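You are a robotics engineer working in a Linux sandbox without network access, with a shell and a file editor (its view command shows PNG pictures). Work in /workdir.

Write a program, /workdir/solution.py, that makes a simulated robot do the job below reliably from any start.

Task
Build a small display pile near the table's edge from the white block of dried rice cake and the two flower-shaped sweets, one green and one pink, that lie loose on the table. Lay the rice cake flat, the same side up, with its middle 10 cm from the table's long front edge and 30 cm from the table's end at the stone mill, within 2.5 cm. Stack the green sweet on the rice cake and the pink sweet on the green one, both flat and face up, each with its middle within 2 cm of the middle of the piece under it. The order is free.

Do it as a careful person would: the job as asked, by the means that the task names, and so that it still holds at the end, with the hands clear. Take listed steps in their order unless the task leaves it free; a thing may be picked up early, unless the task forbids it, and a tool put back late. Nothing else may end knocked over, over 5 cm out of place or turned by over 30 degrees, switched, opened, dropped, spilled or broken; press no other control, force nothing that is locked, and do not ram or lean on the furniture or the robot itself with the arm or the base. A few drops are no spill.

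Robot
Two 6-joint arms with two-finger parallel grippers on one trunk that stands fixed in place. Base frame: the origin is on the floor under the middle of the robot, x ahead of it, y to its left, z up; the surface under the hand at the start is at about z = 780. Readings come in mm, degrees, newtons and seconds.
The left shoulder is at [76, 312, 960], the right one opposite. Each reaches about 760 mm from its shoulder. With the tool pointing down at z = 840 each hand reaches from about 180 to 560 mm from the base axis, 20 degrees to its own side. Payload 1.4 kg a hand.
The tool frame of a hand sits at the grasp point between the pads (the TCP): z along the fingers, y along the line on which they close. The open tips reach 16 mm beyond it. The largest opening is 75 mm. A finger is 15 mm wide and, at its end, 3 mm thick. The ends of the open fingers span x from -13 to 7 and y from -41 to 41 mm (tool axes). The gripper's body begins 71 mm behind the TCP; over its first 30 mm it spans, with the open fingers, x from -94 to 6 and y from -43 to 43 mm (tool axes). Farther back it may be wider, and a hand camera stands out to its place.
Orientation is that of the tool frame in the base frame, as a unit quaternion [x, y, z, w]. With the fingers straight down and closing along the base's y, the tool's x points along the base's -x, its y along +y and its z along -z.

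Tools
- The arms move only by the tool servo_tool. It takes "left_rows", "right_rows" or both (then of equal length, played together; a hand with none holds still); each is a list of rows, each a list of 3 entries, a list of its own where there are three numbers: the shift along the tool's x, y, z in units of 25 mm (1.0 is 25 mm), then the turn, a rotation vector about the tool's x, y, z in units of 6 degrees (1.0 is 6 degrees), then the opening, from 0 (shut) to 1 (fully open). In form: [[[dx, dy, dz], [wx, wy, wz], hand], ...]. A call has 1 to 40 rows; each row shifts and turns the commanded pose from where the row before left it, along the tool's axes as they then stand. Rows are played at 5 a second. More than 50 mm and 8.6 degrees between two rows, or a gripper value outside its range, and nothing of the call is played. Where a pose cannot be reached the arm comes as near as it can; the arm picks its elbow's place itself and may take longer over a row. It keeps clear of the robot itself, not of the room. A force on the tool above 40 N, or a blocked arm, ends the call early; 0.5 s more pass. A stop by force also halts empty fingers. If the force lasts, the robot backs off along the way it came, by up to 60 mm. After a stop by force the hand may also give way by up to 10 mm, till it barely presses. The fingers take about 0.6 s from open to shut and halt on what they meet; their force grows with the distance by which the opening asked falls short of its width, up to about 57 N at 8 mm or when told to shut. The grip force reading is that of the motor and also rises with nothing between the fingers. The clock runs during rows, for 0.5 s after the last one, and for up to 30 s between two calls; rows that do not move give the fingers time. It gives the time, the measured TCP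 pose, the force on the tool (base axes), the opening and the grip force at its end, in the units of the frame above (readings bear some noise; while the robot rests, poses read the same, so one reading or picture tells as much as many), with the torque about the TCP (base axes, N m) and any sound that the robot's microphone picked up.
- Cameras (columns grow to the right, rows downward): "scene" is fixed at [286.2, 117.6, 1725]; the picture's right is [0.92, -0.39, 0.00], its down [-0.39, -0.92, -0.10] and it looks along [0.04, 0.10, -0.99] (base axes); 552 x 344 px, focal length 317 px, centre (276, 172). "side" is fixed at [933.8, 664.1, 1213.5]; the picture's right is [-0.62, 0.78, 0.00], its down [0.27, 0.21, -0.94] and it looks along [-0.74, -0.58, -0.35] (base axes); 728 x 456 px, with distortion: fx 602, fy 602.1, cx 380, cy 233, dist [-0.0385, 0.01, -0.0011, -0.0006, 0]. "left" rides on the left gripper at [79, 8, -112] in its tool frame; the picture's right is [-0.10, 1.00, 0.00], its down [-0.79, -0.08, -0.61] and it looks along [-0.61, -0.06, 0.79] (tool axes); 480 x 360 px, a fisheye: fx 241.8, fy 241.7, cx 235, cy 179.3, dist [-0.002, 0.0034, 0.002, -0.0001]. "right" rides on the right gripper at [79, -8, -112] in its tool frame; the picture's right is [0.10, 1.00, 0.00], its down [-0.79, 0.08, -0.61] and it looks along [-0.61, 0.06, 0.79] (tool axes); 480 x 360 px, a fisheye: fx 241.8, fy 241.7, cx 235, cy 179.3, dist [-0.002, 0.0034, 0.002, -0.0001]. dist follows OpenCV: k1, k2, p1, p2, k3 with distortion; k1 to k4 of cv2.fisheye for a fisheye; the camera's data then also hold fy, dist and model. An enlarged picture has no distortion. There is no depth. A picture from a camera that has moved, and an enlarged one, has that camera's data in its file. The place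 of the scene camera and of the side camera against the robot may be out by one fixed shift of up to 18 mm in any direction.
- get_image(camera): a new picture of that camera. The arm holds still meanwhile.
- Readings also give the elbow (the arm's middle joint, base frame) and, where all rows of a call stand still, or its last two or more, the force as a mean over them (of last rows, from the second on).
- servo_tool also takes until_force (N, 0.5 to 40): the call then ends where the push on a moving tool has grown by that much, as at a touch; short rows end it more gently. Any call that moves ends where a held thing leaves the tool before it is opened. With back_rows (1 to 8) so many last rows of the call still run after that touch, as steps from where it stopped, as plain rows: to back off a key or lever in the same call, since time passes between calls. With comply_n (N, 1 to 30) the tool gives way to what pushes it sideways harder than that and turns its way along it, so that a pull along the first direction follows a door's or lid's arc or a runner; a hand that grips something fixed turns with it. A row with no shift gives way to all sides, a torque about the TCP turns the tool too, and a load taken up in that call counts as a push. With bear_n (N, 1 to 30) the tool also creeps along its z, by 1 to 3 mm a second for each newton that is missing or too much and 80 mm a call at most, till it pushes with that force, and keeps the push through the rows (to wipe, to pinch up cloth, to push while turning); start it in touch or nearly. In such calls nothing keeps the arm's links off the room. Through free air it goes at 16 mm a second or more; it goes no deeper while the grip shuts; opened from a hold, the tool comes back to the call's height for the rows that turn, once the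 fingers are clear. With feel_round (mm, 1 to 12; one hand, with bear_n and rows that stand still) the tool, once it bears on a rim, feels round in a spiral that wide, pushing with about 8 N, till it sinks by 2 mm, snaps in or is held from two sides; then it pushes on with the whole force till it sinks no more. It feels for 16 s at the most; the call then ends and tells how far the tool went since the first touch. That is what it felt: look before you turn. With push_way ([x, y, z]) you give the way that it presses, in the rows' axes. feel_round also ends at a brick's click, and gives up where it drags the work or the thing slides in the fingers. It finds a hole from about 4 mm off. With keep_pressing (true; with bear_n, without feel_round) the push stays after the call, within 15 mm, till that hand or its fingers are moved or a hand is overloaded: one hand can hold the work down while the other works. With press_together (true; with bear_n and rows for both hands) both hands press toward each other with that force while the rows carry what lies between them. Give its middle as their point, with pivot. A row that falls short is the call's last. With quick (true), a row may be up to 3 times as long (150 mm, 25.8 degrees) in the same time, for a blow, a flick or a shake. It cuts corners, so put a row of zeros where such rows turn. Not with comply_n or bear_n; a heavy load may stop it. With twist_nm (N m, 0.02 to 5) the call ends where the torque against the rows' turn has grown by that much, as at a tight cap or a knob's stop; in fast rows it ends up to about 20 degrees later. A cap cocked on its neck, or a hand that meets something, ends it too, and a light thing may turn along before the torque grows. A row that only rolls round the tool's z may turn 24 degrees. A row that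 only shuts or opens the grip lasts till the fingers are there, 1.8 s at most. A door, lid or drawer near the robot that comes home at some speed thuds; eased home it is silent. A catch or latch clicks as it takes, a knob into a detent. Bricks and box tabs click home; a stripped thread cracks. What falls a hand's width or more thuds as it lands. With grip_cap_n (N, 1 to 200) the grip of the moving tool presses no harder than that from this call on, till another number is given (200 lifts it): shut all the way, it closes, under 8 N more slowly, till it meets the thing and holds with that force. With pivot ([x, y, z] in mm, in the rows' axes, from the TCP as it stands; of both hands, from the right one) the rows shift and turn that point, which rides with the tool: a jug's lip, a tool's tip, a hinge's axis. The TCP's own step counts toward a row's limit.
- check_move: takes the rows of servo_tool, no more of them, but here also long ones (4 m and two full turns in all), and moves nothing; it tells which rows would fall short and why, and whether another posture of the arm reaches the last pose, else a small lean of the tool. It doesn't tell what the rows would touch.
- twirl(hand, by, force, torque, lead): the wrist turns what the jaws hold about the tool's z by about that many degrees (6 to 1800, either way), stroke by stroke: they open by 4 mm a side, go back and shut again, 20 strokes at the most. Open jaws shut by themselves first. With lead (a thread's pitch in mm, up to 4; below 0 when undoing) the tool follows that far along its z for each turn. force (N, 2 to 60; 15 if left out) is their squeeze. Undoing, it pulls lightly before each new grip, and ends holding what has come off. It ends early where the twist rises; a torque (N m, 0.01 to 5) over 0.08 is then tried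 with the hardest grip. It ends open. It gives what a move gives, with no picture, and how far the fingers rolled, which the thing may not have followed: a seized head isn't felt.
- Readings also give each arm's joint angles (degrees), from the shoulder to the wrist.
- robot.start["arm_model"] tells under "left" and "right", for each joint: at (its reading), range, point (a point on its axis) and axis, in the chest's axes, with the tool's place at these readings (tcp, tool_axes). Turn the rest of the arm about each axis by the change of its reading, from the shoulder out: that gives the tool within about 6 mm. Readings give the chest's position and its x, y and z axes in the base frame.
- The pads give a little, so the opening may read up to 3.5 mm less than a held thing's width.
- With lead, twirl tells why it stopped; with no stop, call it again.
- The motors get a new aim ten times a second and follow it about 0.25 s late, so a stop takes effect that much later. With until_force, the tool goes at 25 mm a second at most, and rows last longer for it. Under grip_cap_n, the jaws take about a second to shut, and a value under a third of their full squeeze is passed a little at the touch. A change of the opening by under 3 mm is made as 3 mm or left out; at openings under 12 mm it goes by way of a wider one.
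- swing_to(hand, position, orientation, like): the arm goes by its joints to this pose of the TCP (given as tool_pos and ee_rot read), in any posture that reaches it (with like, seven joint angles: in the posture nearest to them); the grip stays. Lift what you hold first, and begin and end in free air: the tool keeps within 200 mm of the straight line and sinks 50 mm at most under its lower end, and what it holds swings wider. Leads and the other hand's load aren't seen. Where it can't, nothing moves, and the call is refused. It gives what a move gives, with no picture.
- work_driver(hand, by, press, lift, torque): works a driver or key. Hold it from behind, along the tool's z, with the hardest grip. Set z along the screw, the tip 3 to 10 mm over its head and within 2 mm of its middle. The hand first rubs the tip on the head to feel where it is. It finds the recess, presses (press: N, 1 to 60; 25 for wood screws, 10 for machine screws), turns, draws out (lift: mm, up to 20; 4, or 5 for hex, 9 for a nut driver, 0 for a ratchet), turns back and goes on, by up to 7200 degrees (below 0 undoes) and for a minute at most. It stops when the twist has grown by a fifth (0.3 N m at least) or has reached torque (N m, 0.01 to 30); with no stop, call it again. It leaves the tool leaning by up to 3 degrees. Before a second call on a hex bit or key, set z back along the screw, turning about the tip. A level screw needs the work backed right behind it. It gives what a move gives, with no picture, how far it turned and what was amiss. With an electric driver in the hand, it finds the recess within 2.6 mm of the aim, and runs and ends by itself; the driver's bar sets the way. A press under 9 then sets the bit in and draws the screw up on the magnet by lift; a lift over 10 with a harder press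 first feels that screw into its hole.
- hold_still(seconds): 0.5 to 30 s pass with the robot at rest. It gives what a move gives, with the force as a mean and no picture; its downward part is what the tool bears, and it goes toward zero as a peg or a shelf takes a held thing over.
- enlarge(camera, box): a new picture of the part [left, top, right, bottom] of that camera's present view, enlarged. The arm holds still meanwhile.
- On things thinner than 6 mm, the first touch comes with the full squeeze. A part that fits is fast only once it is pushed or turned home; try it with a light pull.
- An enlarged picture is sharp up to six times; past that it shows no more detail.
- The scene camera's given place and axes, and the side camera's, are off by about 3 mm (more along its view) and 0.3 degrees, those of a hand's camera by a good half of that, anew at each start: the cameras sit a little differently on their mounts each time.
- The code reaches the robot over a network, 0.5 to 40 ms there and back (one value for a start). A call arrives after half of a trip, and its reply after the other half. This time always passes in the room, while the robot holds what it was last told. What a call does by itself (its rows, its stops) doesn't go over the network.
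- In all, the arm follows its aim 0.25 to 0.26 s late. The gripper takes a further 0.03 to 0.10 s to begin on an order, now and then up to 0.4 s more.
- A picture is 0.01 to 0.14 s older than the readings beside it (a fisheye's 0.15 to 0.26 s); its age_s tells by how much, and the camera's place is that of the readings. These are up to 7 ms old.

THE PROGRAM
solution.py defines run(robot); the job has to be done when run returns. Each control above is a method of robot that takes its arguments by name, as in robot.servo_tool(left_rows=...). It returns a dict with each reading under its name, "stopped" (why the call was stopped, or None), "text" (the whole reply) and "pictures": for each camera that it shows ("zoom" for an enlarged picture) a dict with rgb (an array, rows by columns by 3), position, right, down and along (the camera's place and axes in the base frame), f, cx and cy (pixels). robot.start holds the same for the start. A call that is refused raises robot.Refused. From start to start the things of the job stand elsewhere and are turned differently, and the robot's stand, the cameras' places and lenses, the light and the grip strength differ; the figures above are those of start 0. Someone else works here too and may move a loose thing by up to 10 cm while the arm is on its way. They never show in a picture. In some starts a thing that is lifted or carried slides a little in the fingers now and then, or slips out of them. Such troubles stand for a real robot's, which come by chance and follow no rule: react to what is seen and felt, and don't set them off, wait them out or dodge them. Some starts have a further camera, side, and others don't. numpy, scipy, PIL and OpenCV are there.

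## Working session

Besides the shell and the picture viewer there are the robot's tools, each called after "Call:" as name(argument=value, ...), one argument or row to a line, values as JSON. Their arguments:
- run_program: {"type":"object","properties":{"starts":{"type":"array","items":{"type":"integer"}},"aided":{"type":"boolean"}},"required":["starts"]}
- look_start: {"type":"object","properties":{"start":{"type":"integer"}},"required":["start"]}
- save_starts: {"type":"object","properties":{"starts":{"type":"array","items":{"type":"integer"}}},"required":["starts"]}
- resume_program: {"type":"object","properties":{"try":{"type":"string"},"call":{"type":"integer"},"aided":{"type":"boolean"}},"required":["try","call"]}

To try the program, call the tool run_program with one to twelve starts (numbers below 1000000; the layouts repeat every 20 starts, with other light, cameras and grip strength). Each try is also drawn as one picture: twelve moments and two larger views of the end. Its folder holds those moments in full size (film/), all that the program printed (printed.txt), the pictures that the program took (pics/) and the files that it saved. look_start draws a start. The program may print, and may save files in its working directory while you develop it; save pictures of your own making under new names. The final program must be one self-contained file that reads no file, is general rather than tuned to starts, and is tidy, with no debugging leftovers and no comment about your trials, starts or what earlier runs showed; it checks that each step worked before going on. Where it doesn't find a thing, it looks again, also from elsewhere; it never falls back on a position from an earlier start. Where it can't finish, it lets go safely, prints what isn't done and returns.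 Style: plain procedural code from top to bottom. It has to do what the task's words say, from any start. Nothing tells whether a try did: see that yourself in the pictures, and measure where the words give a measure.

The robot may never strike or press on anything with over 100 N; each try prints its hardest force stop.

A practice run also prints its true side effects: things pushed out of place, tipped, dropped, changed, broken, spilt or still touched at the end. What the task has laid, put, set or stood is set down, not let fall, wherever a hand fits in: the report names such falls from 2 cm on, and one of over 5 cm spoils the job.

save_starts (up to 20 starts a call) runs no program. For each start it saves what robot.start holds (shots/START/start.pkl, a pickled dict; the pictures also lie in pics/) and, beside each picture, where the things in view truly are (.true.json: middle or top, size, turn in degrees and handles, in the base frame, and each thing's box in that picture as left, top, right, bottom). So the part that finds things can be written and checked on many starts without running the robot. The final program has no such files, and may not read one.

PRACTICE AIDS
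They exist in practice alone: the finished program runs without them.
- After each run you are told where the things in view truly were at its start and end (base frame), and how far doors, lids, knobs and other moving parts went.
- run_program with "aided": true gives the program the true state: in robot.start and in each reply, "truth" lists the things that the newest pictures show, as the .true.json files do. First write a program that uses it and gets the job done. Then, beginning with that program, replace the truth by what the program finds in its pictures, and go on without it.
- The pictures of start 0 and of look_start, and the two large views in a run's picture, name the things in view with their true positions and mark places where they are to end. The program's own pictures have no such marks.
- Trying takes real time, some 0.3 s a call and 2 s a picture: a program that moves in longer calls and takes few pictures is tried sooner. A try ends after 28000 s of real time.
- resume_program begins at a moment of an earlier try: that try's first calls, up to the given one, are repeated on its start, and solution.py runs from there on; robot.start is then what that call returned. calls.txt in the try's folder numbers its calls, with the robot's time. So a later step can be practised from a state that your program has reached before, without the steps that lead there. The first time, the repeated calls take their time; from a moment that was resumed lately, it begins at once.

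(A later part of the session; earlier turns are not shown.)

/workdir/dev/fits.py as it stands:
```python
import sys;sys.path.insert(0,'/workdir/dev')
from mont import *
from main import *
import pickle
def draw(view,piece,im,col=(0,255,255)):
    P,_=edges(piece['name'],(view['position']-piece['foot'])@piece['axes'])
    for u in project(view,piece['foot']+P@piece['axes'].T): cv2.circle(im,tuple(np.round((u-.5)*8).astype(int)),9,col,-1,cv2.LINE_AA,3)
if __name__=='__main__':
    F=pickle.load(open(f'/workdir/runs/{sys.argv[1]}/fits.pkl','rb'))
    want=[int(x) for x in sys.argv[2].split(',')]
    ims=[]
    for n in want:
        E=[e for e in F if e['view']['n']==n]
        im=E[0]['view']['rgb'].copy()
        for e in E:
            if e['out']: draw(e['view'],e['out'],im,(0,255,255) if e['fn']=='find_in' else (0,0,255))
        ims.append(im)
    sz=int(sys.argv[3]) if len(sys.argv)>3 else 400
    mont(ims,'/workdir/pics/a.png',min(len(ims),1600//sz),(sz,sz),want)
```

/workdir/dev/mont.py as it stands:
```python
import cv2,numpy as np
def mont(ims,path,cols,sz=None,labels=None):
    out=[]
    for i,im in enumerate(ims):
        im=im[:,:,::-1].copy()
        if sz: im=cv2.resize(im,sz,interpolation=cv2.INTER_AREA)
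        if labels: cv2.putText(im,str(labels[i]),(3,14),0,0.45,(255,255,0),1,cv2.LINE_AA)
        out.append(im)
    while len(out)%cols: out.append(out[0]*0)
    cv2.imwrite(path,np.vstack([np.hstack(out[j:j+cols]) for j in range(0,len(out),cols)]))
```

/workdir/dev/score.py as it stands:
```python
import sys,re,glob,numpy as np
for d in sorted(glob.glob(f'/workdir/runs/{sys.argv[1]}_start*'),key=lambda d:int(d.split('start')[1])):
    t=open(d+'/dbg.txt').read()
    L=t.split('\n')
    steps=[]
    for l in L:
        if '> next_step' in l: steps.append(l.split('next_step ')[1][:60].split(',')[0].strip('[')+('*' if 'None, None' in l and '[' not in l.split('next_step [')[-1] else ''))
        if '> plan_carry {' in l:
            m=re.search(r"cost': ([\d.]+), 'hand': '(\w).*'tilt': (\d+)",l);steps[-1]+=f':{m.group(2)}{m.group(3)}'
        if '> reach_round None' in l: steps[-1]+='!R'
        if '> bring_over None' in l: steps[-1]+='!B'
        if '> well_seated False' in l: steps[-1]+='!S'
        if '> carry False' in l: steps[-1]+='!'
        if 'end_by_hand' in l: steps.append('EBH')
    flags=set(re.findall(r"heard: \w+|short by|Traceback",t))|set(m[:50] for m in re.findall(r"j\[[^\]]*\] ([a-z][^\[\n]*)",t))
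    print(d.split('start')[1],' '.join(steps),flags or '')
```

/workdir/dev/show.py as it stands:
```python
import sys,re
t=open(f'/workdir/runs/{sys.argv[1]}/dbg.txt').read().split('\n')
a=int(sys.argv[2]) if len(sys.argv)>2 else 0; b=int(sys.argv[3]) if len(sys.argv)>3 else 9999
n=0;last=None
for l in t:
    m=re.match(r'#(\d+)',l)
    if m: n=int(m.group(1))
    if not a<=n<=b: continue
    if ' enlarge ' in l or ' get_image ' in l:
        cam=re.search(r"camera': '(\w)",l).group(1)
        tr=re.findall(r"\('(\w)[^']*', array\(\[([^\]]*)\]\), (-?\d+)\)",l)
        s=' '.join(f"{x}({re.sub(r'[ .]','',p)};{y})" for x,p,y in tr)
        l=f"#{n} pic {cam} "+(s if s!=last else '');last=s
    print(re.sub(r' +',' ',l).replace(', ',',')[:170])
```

```bash
cd /workdir && python dev/score.py 006; python dev/show.py 006_start10 95 175 | grep -v 'pic . $' | cut -c1-130 | grep -v ' low ' | grep -v 'rows4.*g[2-9]' | head -90
```

```text
0 cake:l22 cake:l22!R! cake:r15 green:r22 pink:l22 None 
2 cake:r15 cake:r15 green:r22 pink:r15 None 
3 cake:l22 green:l30 pink:l22 None 
5 cake:r15 cake:r15!R! cake:r22 green:r15!S green:r15 pink:r15 None 
8 cake:l15!B! cake:r15 green:l15 pink:r15 None {'stopped in row 7 (left hand): the held thing left '}
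10 EBH cake:l15 green:r15!S green:r15!S green:r15!S green*:l15 cake:l15 green:r15!S green:r15!S green:r15!S green*:l15 cake:l15 green:r15!S green:r15!S green:r15!S green*:l15 cake:l15 green:r15 pink:r15!B! pink:l22!B! pink:l15 None {'stopped in row 7 (left hand): the held thing left ', 'stopped in row 4 (right hand): the held thing left'}
12 cake:l22 cake:l22 green:r30 pink:r15 None 
14 cake:l30!R! cake:r22 green:r22 pink:r15 None 
#95 t102.2 r rows2 [ 321.5 -106.2 850.9] F[-0.1,0.0,-2.1] w53.5 g0.0 j[36,9,0,126,24,94,20] 
#96 pic r d(326,-105,787;-57) p(330,-102,801;53) p(248,20,786;172)
 > find_in green [327.7 -90.3 797.9] up[-1.7 -4.9] yaw51 s0.76 c0.15
 > well_seated False
 > carry True
#97 t103.3 r rows2 [ 321.8 -106.1 854.3] F[0.3,0.0,-2.8] w53.5 g0.1 j[36,9,0,126,25,94,20] 
#98 t104.7 r rows4 [ 296.9 -126.6 939.7] F[-0.6,-0.3,-1.3] w53.5 g0.1 j[36,-4,0,118,45,90,0] 
#99 t107.8 r rows13 [ 282.8 -517.1 1001.5] F[-1.2,1.3,-1.3] w75.0 g0.1 j[-45,19,0,78,83,89,0] 
 > find_in cake [ 330.1 -111. 780. ] up[0. 0.] yaw123 s0.85 c0.15
 > find_in pink [253.2 14.1 780. ] up[ 0. -0.] yaw29 s0.93 c0.02
 > find_in green [ 335.9 -106.5 780. ] up[ 0. -0.] yaw53 s0.81 c0.10
 > next_step [green,[ 330.1 -111. 795. ],cake]
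#104 check_move {'right_rows': [[[5.117447684955314,5.768802953218702,1.2962747335478548],[-0.8093746390733793,-0.9732228186143316
 > plan_carry {'cost': 0.5,'hand': 'right','tilt': 15.0,'yaw': 52.5,'place_yaw': 17.5}
#105 t113.5 r rows13 [ 301.8 -133.8 941.8] F[-1.1,-1.2,0.5] w54.0 g0.0 j[34,1,0,111,53,90,0] 
#106 t114.8 r rows4 [ 320.7 -127.3 889.1] F[-2.9,0.1,2.1] w54.0 g0.1 j[34,8,0,117,41,85,-18] 
 > find_in green [327.3 -87.1 795.2] up[-1.7 -5.1] yaw50 s0.86 c0.13
#108 t116.5 r rows5 [ 320. -101.9 855.2] F[0.1,0.5,1.4] w54.0 g0.0 j[36,10,0,122,28,84,-13] 
 > find_in green [323.9 -88.8 797. ] up[-1.2 -4.6] yaw51 s0.77 c0.14
#110 t117.8 r rows3 [320.4 -93.7 832.3] F[0.9,-0.7,1.9] w54.0 g0.1 j[37,15,0,123,23,84,-13] 
 > find_in green [323.4 -90.5 796. ] up[-1.5 -4.7] yaw51 s0.77 c0.16
#112 t119.5 r rows5 [321.7 -93.5 815.9] F[0.0,0.4,1.8] w54.0 g0.0 j[37,17,0,124,20,84,-13] 
#113 pic r d(326,-105,787;-57) p(330,-102,801;52) p(248,20,786;172)
 > find_in green [324. -92. 795.6] up[-1.2 -5.1] yaw51 s0.78 c0.17
 > reach_round green [324. -92. 795.6] up[-1.2 -5.1] yaw51 s0.78 c0.17
#114 t123.0 r rows6 [320.7 -93.1 815. ] F[-1.0,-0.7,2.4] w31.3 g6.7 j[37,18,0,124,20,83,-13] 
#115 t124.2 r rows3 [316.9 -95.9 828. ] F[-2.6,-1.5,-1.3] w31.3 g7.6 j[37,16,0,123,25,83,-13] 
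#116 t125.6 r rows2 [317.4 -95.7 836.7] F[0.7,0.1,-1.4] w31.6 g4.3 j[37,15,0,122,26,83,-13] 
#117 t127.6 r rows7 [323.6 -90.2 838.4] F[0.0,-0.9,-0.4] w31.6 g3.7 j[38,14,0,122,24,95,22] 
#118 pic r d(326,-105,787;-57) p(330,-100,824;19) p(248,20,786;172)
 > held_piece green [326.2 -88.3 817.4] up[-3.2 -3.6] yaw18 s0.79 c0.18
 > find_in cake [323. -90.5 780.2] up[-3.4 -5.5] yaw121 s0.77 c0.06
#119 t129.1 r rows3 [318.7 -94.6 830.3] F[3.0,2.6,-0.6] w31.6 g4.0 j[38,13,0,126,21,94,22] 
#120 pic r d(326,-105,787;-57) p(325,-102,815;19) p(248,20,786;172)
 > held_piece green [321.8 -92.3 810.2] up[-4.5 -6.1] yaw17 s0.81 c0.18
 > find_in cake [324.7 -92.5 780.6] up[-4. -5.6] yaw121 s0.69 c0.06
#121 t130.4 r rows3 [321.4 -96.2 824.8] F[-0.4,-0.6,1.0] w31.6 g3.3 j[37,14,0,127,19,94,21] 
 > bring_over [[323.7 -94. 795.5],[-0.1 -0.1 1. ],9.103837717308721]
#129 t141.8 r rows6 [323.9 -94.3 814.6] F[0.0,0.7,3.7] w52.6 g0.0 j[37,16,0,127,16,94,21] 
#130 t143.0 r rows3 [320.7 -97. 841.1] F[-0.1,-0.4,-1.4] w52.6 g0.1 j[37,12,0,124,24,94,21] 
#131 t143.9 r rows2 [320.4 -97.6 850.2] F[0.3,0.3,-0.7] w52.6 g0.1 j[37,11,0,123,26,94,21] 
#132 pic r d(325,-99,787;-57) p(328,-97,801;19) p(248,20,786;172)
 > find_in green [325.3 -84.1 797.3] up[-1.6 -5. ] yaw90 s0.78 c0.15
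 > well_seated False
 > carry True
#133 t145.1 r rows2 [320. -97.8 854.2] F[-1.0,0.1,-2.7] w52.6 g0.0 j[37,10,0,123,27,94,21] 
#134 t146.6 r rows5 [ 297.2 -117.2 940. ] F[0.1,0.2,-1.6] w52.6 g0.1 j[38,-2,0,116,46,90,0] 
#135 t149.9 r rows14 [ 284.7 -516.8 1004.8] F[-2.9,2.6,-1.9] w74.6 g0.2 j[-44,19,0,77,84,89,0] 
 > find_in cake [ 328.8 -104.6 780. ] up[0. 0.] yaw123 s0.86 c0.14
 > find_in pink [253.2 14.1 780. ] up[ 0. -0.] yaw29 s0.93 c0.02
 > find_in green [ 333.9 -100.2 780. ] up[ 0. -0.] yaw19 s0.81 c0.10
 > next_step [green,[ 328.8 -104.6 795. ],cake]
#140 check_move {'right_rows': [[[5.250847179846189,5.798094297449444,1.312810751427767],[-0.8545040890223711,-0.9662939967221389,
 > plan_carry {'cost': 0.5,'hand': 'right','tilt': 15.0,'yaw': 19.4,'place_yaw': 18.0}
#141 t155.7 r rows13 [ 295.4 -129.3 941.4] F[-3.0,-2.0,-2.0] w52.6 g0.1 j[36,1,0,112,53,90,0] 
#142 t157.0 r rows4 [ 312.3 -109. 888.3] F[1.3,0.9,2.3] w52.6 g0.0 j[37,8,0,116,41,94,17] 
 > find_in green [325.6 -80.2 795.3] up[-2.1 -4.4] yaw17 s0.84 c0.13
#144 t158.8 r rows5 [315.2 -88.2 854.2] F[0.2,-0.2,1.6] w52.6 g0.0 j[39,12,0,121,29,94,21] 
 > find_in green [323.8 -82.2 795.6] up[-1.4 -4.9] yaw18 s0.78 c0.15
#146 t160.1 r rows3 [318.5 -84.4 831. ] F[-1.2,0.8,1.9] w52.6 g0.2 j[38,16,0,122,24,92,21] 
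 > find_in green [323.8 -85.4 795.7] up[-1.4 -4.9] yaw18 s0.77 c0.16
#148 t161.8 r rows5 [320.6 -87.6 815.5] F[-0.4,1.3,2.1] w52.6 g0.1 j[38,18,0,124,20,92,20] 
 > find_in green [323.7 -86.8 795.8] up[-1.3 -5.1] yaw18 s0.77 c0.17
 > reach_round green [323.7 -86.8 795.8] up[-1.3 -5.1] yaw18 s0.77 c0.17
#150 t165.1 r rows6 [320.7 -87.1 814.8] F[0.3,0.5,2.2] w31.4 g5.5 j[38,18,0,124,20,92,20] 
#151 t166.2 r rows3 [315.8 -91.5 826.6] F[-4.2,-2.6,-1.4] w31.4 g5.3 j[38,16,0,122,25,92,20] 
#152 t167.2 r rows2 [316.6 -91.2 836.4] F[0.7,1.7,-1.1] w31.4 g5.0 j[38,15,0,121,27,92,20] 
#153 t168.1 r rows2 [320.9 -85.3 839.1] F[1.4,0.4,-0.4] w31.4 g5.0 j[38,15,0,121,26,92,22] 
#154 pic r d(325,-99,787;-57) p(328,-94,824;19) p(248,20,786;172)
 > held_piece green [323.3 -82.5 818.7] up[-0.9 -6. ] yaw18 s0.81 c0.18
 > find_in cake [321.5 -84.2 781. ] up[-3.4 -5.4] yaw121 s0.78 c0.06
#155 t169.6 r rows3 [317.4 -88.9 829.9] F[0.4,0.6,-1.2] w31.4 g5.0 j[39,14,0,125,21,95,22] 
#156 pic r d(325,-99,787;-57) p(325,-98,815;19) p(248,20,786;172)
 > held_piece green [321.3 -86.5 809.9] up[-4.3 -5.6] yaw17 s0.79 c0.18
 > find_in cake [322.1 -84.9 781. ] up[-4.2 -5.4] yaw121 s0.70 c0.06
#157 t171.1 r rows3 [319.8 -88.1 827.1] F[-2.9,-2.7,0.8] w31.4 g5.2 j[39,14,0,126,19,95,22] 
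 > bring_over [[321. -86.3 795.9],[-0.1 -0.1 1. ],10.995351094328921]
#165 t182.4 r rows6 [322.5 -86.1 815.1] F[0.9,-1.1,3.0] w53.5 g0.0 j[39,16,0,127,16,95,22] 
#166 t183.6 r rows3 [318.9 -88.6 841.4] F[0.0,-1.0,-2.2] w53.5 g0.0 j[39,12,0,124,24,95,22] 
#167 t184.5 r rows2 [318.5 -88.8 851. ] F[0.9,-0.9,-2.6] w53.5 g0.0 j[39,11,0,123,26,95,22] 
#168 pic r d(324,-94,787;-57) p(329,-89,801;19) p(248,20,786;172)
 > find_in green [324.7 -75.2 797.3] up[-1.4 -5.1] yaw89 s0.77 c0.15
 > well_seated False
 > carry True
#169 t185.7 r rows2 [318.3 -89.2 854.6] F[0.5,-0.2,-1.6] w53.5 g0.1 j[39,11,0,122,27,95,22] 
#170 t187.2 r rows5 [ 295.2 -108.9 940.7] F[-0.6,0.4,-2.7] w53.5 g0.1 j[39,-2,0,115,46,90,0] 
#171 t190.6 r rows14 [ 284.1 -519.6 1000.9] F[-5.3,5.6,-4.4] w74.5 g0.1 j[-45,19,0,77,83,89,-1] 
 > find_in cake [327.9 -99.8 780. ] up[0. 0.] yaw123 s0.84 c0.15
 > find_in pink [253.2 14.1 780. ] up[ 0. -0.] yaw29 s0.93 c0.02
 > find_in green [334.5 -92.9 780. ] up[ 0. -0.] yaw19 s0.80 c0.10
```

```bash
cd /workdir && python dev/show.py 006_start10 121 131 | cut -c1-130; python dev/show.py 006_start10 80 96 | cut -c1-130; for s in 0 2 3 5 8 12 14; do python dev/show.py 006_start$s | awk '/bring_over \[/{printf "\n'$s' "} / low /{printf "%s/%s ",$2,$3}'; done | cut -c1-250; python dev/fits.py 006_start10 113,120,132,156,168 320
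```

```text
#121 t130.4 r rows3 [321.4 -96.2 824.8] F[-0.4,-0.6,1.0] w31.6 g3.3 j[37,14,0,127,19,94,21] 
 > bring_over [[323.7 -94. 795.5],[-0.1 -0.1 1. ],9.103837717308721]
#122 t131.8 r rows4 [321.6 -95.4 824.5] F[-0.9,0.0,1.1] w31.6 g4.0 j[37,14,0,127,19,94,21] 
 low 9.7 1.1
#123 t133.2 r rows4 [321.9 -95.4 822.6] F[-0.8,0.4,2.1] w31.6 g4.6 j[37,14,0,127,18,94,21] 
 low 7.8 2.1
#124 t134.5 r rows4 [322.1 -94.9 821. ] F[-0.4,-1.0,1.9] w31.6 g3.6 j[37,15,0,127,18,94,21] 
 low 6.2 1.9
#125 t135.8 r rows4 [322.2 -95.1 819.2] F[-0.4,0.5,1.6] w31.6 g3.5 j[37,15,0,127,17,94,21] 
 low 4.4 1.6
#126 t137.2 r rows4 [322.5 -95.1 816.6] F[-0.9,0.0,1.8] w31.6 g4.1 j[37,15,0,127,17,94,21] 
 low 1.8 1.8
#127 t138.5 r rows4 [322.8 -95. 816. ] F[0.0,0.6,2.2] w31.6 g4.0 j[37,16,0,127,17,94,21] 
 low 1.2 2.2
#128 t139.9 r rows4 [323.2 -94.8 814.7] F[-1.1,0.1,2.7] w31.6 g4.1 j[37,16,0,127,16,94,21] 
 low -0.2 2.7
#129 t141.8 r rows6 [323.9 -94.3 814.6] F[0.0,0.7,3.7] w52.6 g0.0 j[37,16,0,127,16,94,21] 
#130 t143.0 r rows3 [320.7 -97. 841.1] F[-0.1,-0.4,-1.4] w52.6 g0.1 j[37,12,0,124,24,94,21] 
#131 t143.9 r rows2 [320.4 -97.6 850.2] F[0.3,0.3,-0.7] w52.6 g0.1 j[37,11,0,123,26,94,21] 
#80 t84.1 r rows3 [362.1 -1.7 826.1] F[-0.3,-0.5,-1.5] w31.4 g5.4 j[43,34,0,96,32,85,-5] 
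#81 t85.0 r rows2 [362.1 -1.5 840.7] F[0.2,0.4,-1.3] w31.4 g5.5 j[43,32,0,95,35,85,-5] 
#82 t87.0 r rows7 [319.6 -95.5 844.4] F[3.8,1.8,-0.8] w31.4 g5.3 j[37,11,0,125,23,94,21] 
#83 pic r d(328,-112,787;-57) p(325,-102,829;54) p(248,20,786;172)
 > held_piece green [323.2 -92.6 823.6] up[-2.1 -5.8] yaw-19 s0.78 c0.17
 > find_in cake [325.7 -99.2 781.2] up[-3.5 -5.1] yaw121 s0.82 c0.04
#84 t88.6 r rows4 [ 321.3 -103.4 833. ] F[1.4,1.4,1.0] w31.4 g5.1 j[37,11,0,128,19,95,20] 
#85 pic r d(328,-112,787;-57) p(327,-110,818;53) p(248,20,786;172)
 > held_piece green [ 325. -100.7 813.1] up[-5.1 -5. ] yaw-21 s0.82 c0.17
 > find_in cake [326.5 -99.3 781. ] up[-4.2 -5.5] yaw121 s0.72 c0.07
#86 t90.1 r rows3 [ 323.2 -103.1 823.6] F[0.1,0.8,0.9] w31.4 g5.1 j[36,13,0,129,16,94,20] 
 > bring_over [[ 325.4 -100.7 795.9],[-0.1 -0.1 1. ],7.647292093906588]
#87 t91.4 r rows4 [ 323.5 -102.8 822.3] F[-0.4,1.1,2.2] w31.4 g5.1 j[36,13,0,129,16,94,20] 
 low 7.3 2.2
#88 t92.8 r rows4 [ 323.9 -102.8 820.5] F[-0.6,0.2,1.6] w31.4 g5.4 j[36,13,0,129,16,94,20] 
 low 5.5 1.6
#89 t94.1 r rows4 [ 324.4 -102.4 817.5] F[0.1,0.8,1.7] w31.4 g5.4 j[36,14,0,129,15,94,20] 
 low 2.4 1.7
#90 t95.5 r rows4 [ 324.5 -102.2 816.1] F[0.0,1.2,2.0] w31.4 g5.3 j[36,14,0,130,14,94,20] 
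 low 1.0 2.0
#91 t96.8 r rows4 [ 324.5 -102.3 815.8] F[0.4,-0.2,2.5] w31.4 g4.9 j[36,14,0,130,14,94,20] 
 low 0.7 2.5
#92 t98.2 r rows4 [ 324.6 -102.5 815.4] F[0.1,0.7,3.3] w31.4 g5.2 j[36,14,0,130,14,94,20] 
 low 0.4 3.3
#93 t100.1 r rows6 [ 325.6 -102.5 815.1] F[-0.6,-0.1,3.1] w53.5 g0.1 j[36,14,0,130,14,94,20] 
#94 t101.3 r rows3 [ 321.9 -105.9 840.7] F[-0.8,1.2,-1.9] w53.5 g0.1 j[36,10,0,127,21,94,20] 
#95 t102.2 r rows2 [ 321.5 -106.2 850.9] F[-0.1,0.0,-2.1] w53.5 g0.0 j[36,9,0,126,24,94,20] 
#96 pic r d(326,-105,787;-57) p(330,-102,801;53) p(248,20,786;172)
 > find_in green [327.7 -90.3 797.9] up[-1.7 -4.9] yaw51 s0.76 c0.15
 > well_seated False
 > carry True

0 46.1/0.0 45.2/1.3 42.3/1.6 39.1/1.1 38.1/1.7 35.5/1.7 34.2/0.8 31.6/1.0 30.6/1.2 27.2/1.8 26.0/1.9 25.6/1.7 25.4/2.5 25.0/3.9 
0 47.4/0.5 46.9/1.2 46.9/0.0 45.9/1.8 44.5/0.8 42.0/0.9 40.2/1.0 37.9/1.0 35.9/1.4 33.9/1.9 31.5/1.8 29.9/1.0 27.2/1.6 26.0/2.0 25.5/2.3 24.6/2.8 24.4/2.3 23.7/4.3 
0 11.7/1.2 9.9/0.5 9.7/1.3 8.4/1.9 6.4/1.5 4.0/1.1 2.9/2.5 1.4/2.4 0.1/2.0 
0 10.1/1.5 9.2/2.0 8.0/0.9 4.3/1.4 2.4/1.3 2.1/1.8 1.2/2.8 1.1/2.7 0.2/3.0 
2 45.6/1.9 45.2/1.1 43.0/0.7 40.4/0.8 38.4/1.1 37.3/1.3 33.8/1.2 33.1/1.9 30.3/1.7 27.9/0.8 26.0/1.5 24.6/1.5 21.8/1.4 20.4/2.3 19.9/1.8 19.8/2.2 19.0/3.8 
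2 47.1/-0.3 46.6/0.4 45.2/1.8 43.2/1.2 41.8/0.9 40.7/1.3 38.4/0.8 36.1/1.4 34.3/1.3 32.4/1.2 31.0/0.9 29.0/1.2 26.5/1.7 25.0/2.6 24.1/2.5 24.0/3.4 22.7/3.8 
2 2.6/0.6 2.3/0.9 1.7/2.6 0.9/3.7 
2 9.4/1.1 7.8/1.2 5.9/0.8 3.6/1.1 2.5/2.5 2.4/1.9 2.2/3.3 1.4/4.4 
3 45.2/1.6 42.8/0.8 40.0/1.2 38.2/1.6 34.9/1.3 33.3/2.2 30.7/0.8 27.5/2.3 26.9/1.5 24.8/1.7 24.5/2.1 24.4/3.4 24.3/4.0 
3 11.2/1.3 10.3/1.5 8.6/1.7 7.1/2.4 4.2/2.5 3.1/2.6 1.1/2.5 0.8/2.3 0.4/3.0 
3 2.5/1.0 2.0/1.6 1.0/3.3 
5 44.8/0.0 43.5/2.2 41.2/0.9 39.8/1.1 38.1/1.0 35.7/1.1 33.5/2.0 31.4/0.7 29.8/1.8 27.2/0.5 25.7/1.4 23.1/1.4 21.4/1.0 19.6/0.8 18.0/0.9 15.3/2.4 14.9/4.4 
5 45.3/1.4 43.6/1.4 41.6/1.0 39.5/2.3 37.2/1.8 35.3/1.2 32.7/0.9 31.3/1.5 29.0/1.8 26.8/1.8 25.0/1.1 23.0/1.2 21.1/1.9 20.4/3.4 19.0/4.8 
5 3.4/1.5 1.6/2.2 0.6/2.7 0.2/3.8 
5 6.4/0.3 6.0/1.4 4.0/1.5 2.6/2.2 0.4/1.5 
5 4.3/1.2 3.0/2.1 2.7/2.9 1.3/2.7 0.4/4.5 
8 48.4/1.3 46.5/2.0 44.4/1.0 41.9/1.8 40.1/0.3 38.6/1.8 36.1/1.3 34.3/1.8 31.8/0.5 29.7/1.3 28.3/1.3 26.1/1.4 24.2/1.4 22.3/1.2 20.9/3.1 20.8/3.5 20.6/5.6 
8 4.3/-1.2 4.1/-0.5 3.3/-0.4 2.6/1.4 
8 6.7/0.4 4.9/1.6 3.2/1.1 1.4/2.3 1.1/3.2 0.8/3.4 0.5/4.9 
12 44.2/1.3 41.1/0.7 39.9/1.1 35.3/1.2 33.4/1.1 33.5/1.1 31.6/1.4 29.8/1.1 29.3/1.8 28.7/2.1 28.3/2.5 27.7/3.5 
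12 39.4/-0.5 38.1/-0.5 38.1/0.7 34.3/0.9 33.8/1.1 33.2/1.5 30.6/1.7 29.8/1.3 26.5/0.6 24.1/1.0 22.9/1.3 20.3/0.8 19.8/1.3 19.0/2.8 18.3/2.7 17.9/3.8 
12 5.4/2.3 4.7/3.4 3.6/3.4 2.7/4.4 1.7/4.5 0.8/5.4 -0.5/5.0 
12 3.2/1.0 2.7/2.7 1.6/2.7 1.4/3.7 1.0/4.8 0.3/3.8 
14 46.7/0.7 43.9/1.5 42.6/1.7 39.3/1.2 38.6/1.7 36.4/1.9 35.1/1.1 33.5/1.5 30.6/2.0 29.3/1.7 26.3/1.7 25.5/2.3 24.0/1.5 21.2/1.2 20.2/3.3 19.2/2.8 18.1/4.3 
14 5.6/0.5 4.3/0.5 3.9/1.4 1.9/1.8 1.0/2.5 1.0/2.3 -0.0/3.5 
14 3.6/1.7 2.5/2.1 1.3/1.9 0.9/2.9 0.6/2.7 -0.2/3.9 
```

View /workdir/pics/a.png

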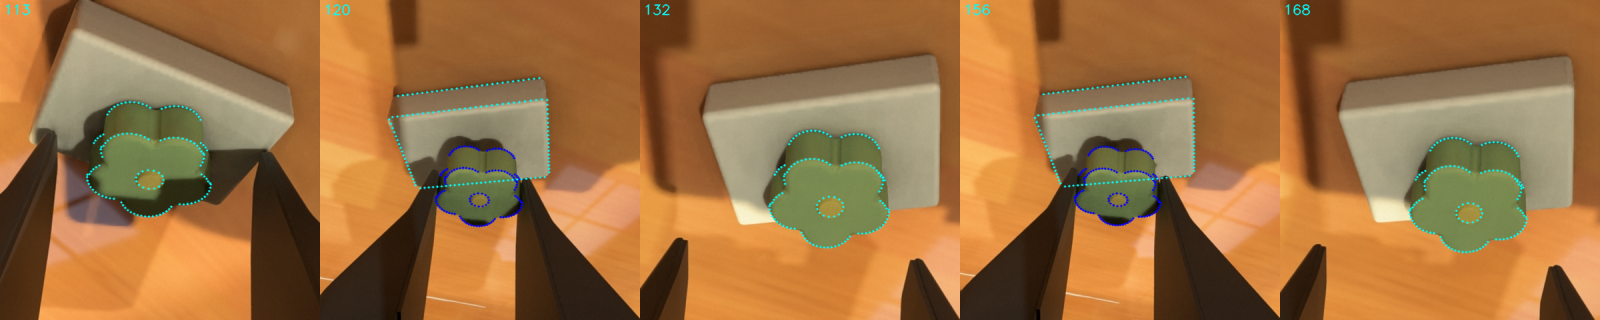

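```bash
cd /workdir; ls; ls dev; cat dev/build.sh; cat dev/wrap.py; wc -l dev/main.py
```

```text
__pycache__
dev
pics
runs
shots
solution.py
start0
summ.py
build.sh
cal.pkl
calib.py
fits.py
main.py
mont.py
score.py
shape.py
show.py
t1.py
t2.py
t3.py
t4.py
t5.py
t6.py
t7.py
tc.py
v1.py
vis.py
wrap.py
#!/bin/bash
cd /workdir; cat dev/main.py $1 dev/wrap.py > solution.py; python -m py_compile solution.py && wc -l dev/main.py


# ---- development logging ----
import pickle as _pk, traceback as _tb
_LOG = []; _PICS = []; _run = run; _print = print
np.set_printoptions(suppress=True, precision=1, linewidth=200)
def print(*a): _LOG.append(' '.join(str(x) for x in a))
def _short(x):
    if isinstance(x, dict):
        if 'foot' in x and 'name' in x:
            return f"{x['name']} {x['foot']} up{np.degrees(x['axes'][:2,2])} yaw{heading(x['axes'][:,0]):.0f} s{x.get('support',0):.2f} c{x.get('off_colour',0):.2f}"
        if 'cost' in x: return str({k: (round(float(v),1) if k != 'hand' else v) for k, v in x.items()})
        return '{..}'
    if isinstance(x, (list, tuple)): return '[' + ', '.join(_short(y) for y in x) + ']'
    return str(x)
def _truth(r):
    return [(t['name'][:6], np.array(t['centre']), round(t.get('yaw', 0))) for t in r.get('truth', []) if 'cake' in t['name'] or 'sweet' in t['name']]
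class _Robot:
    def __init__(s, r): s.r = r; s.start = r.start; s.Refused = r.Refused; s.n = 0; s.truth = None
    def __getattr__(s, k):
        def f(**a):
            out = getattr(s.r, k)(**a); s.n += 1
            if k == 'servo_tool':
                h = 'left' if 'left_rows' in a else 'right'
                print(f"#{s.n} t{out['time']} {h[0]} rows{len(a[h+'_rows'])} {np.array(out[h+'_tool_pos'])} F{out[h+'_wrist_force']} w{out[h+'_gripper_width']} g{out[h+'_grip_force']} j{np.round(out[h+'_joint angles']).astype(int).tolist()}", out['stopped'] or '', [l for l in out['text'].split('\n') if 'sound' in l or 'heard' in l or 'short' in l] or '')
            else:
                print(f'#{s.n} {k}', a, _truth(out) or ''); s.truth = out.get('truth')
                for p in out.get('pictures', {}).values(): p['n'] = s.n
            return out
        return f
def _logged(name):
    fn = globals()[name]
    def g(*a, **k):
        out = fn(*a, **k)
        print('  >', name, _short(out))
        if name in ('find_in', 'held_piece'):
            v = a[0] if name == 'find_in' else a[2]
            _PICS.append(dict(fn=name, view={q: w for q, w in v.items() if q != 'tint'}, args=a[1:] if name == 'find_in' else a[3:], out=out))
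        return out
    globals()[name] = g
for _n in ('find_in', 'held_piece', 'plan_carry', 'find_goal', 'end_by_hand', 'reach_round', 'bring_over', 'carry', 'free_spot', 'search_by_hand', 'next_step', 'well_seated'):
    if _n in globals(): _logged(_n)
def run(robot):
    try: _run(_Robot(robot))
    except Exception: print(_tb.format_exc()); _print('CRASH', _tb.format_exc()[-400:])
    open('dbg.txt', 'w').write('\n'.join(_LOG)); _pk.dump(_PICS, open('fits.pkl', 'wb'))
    _print(len(_LOG), 'lines;', _LOG[-1][:150])
758 dev/main.py
```

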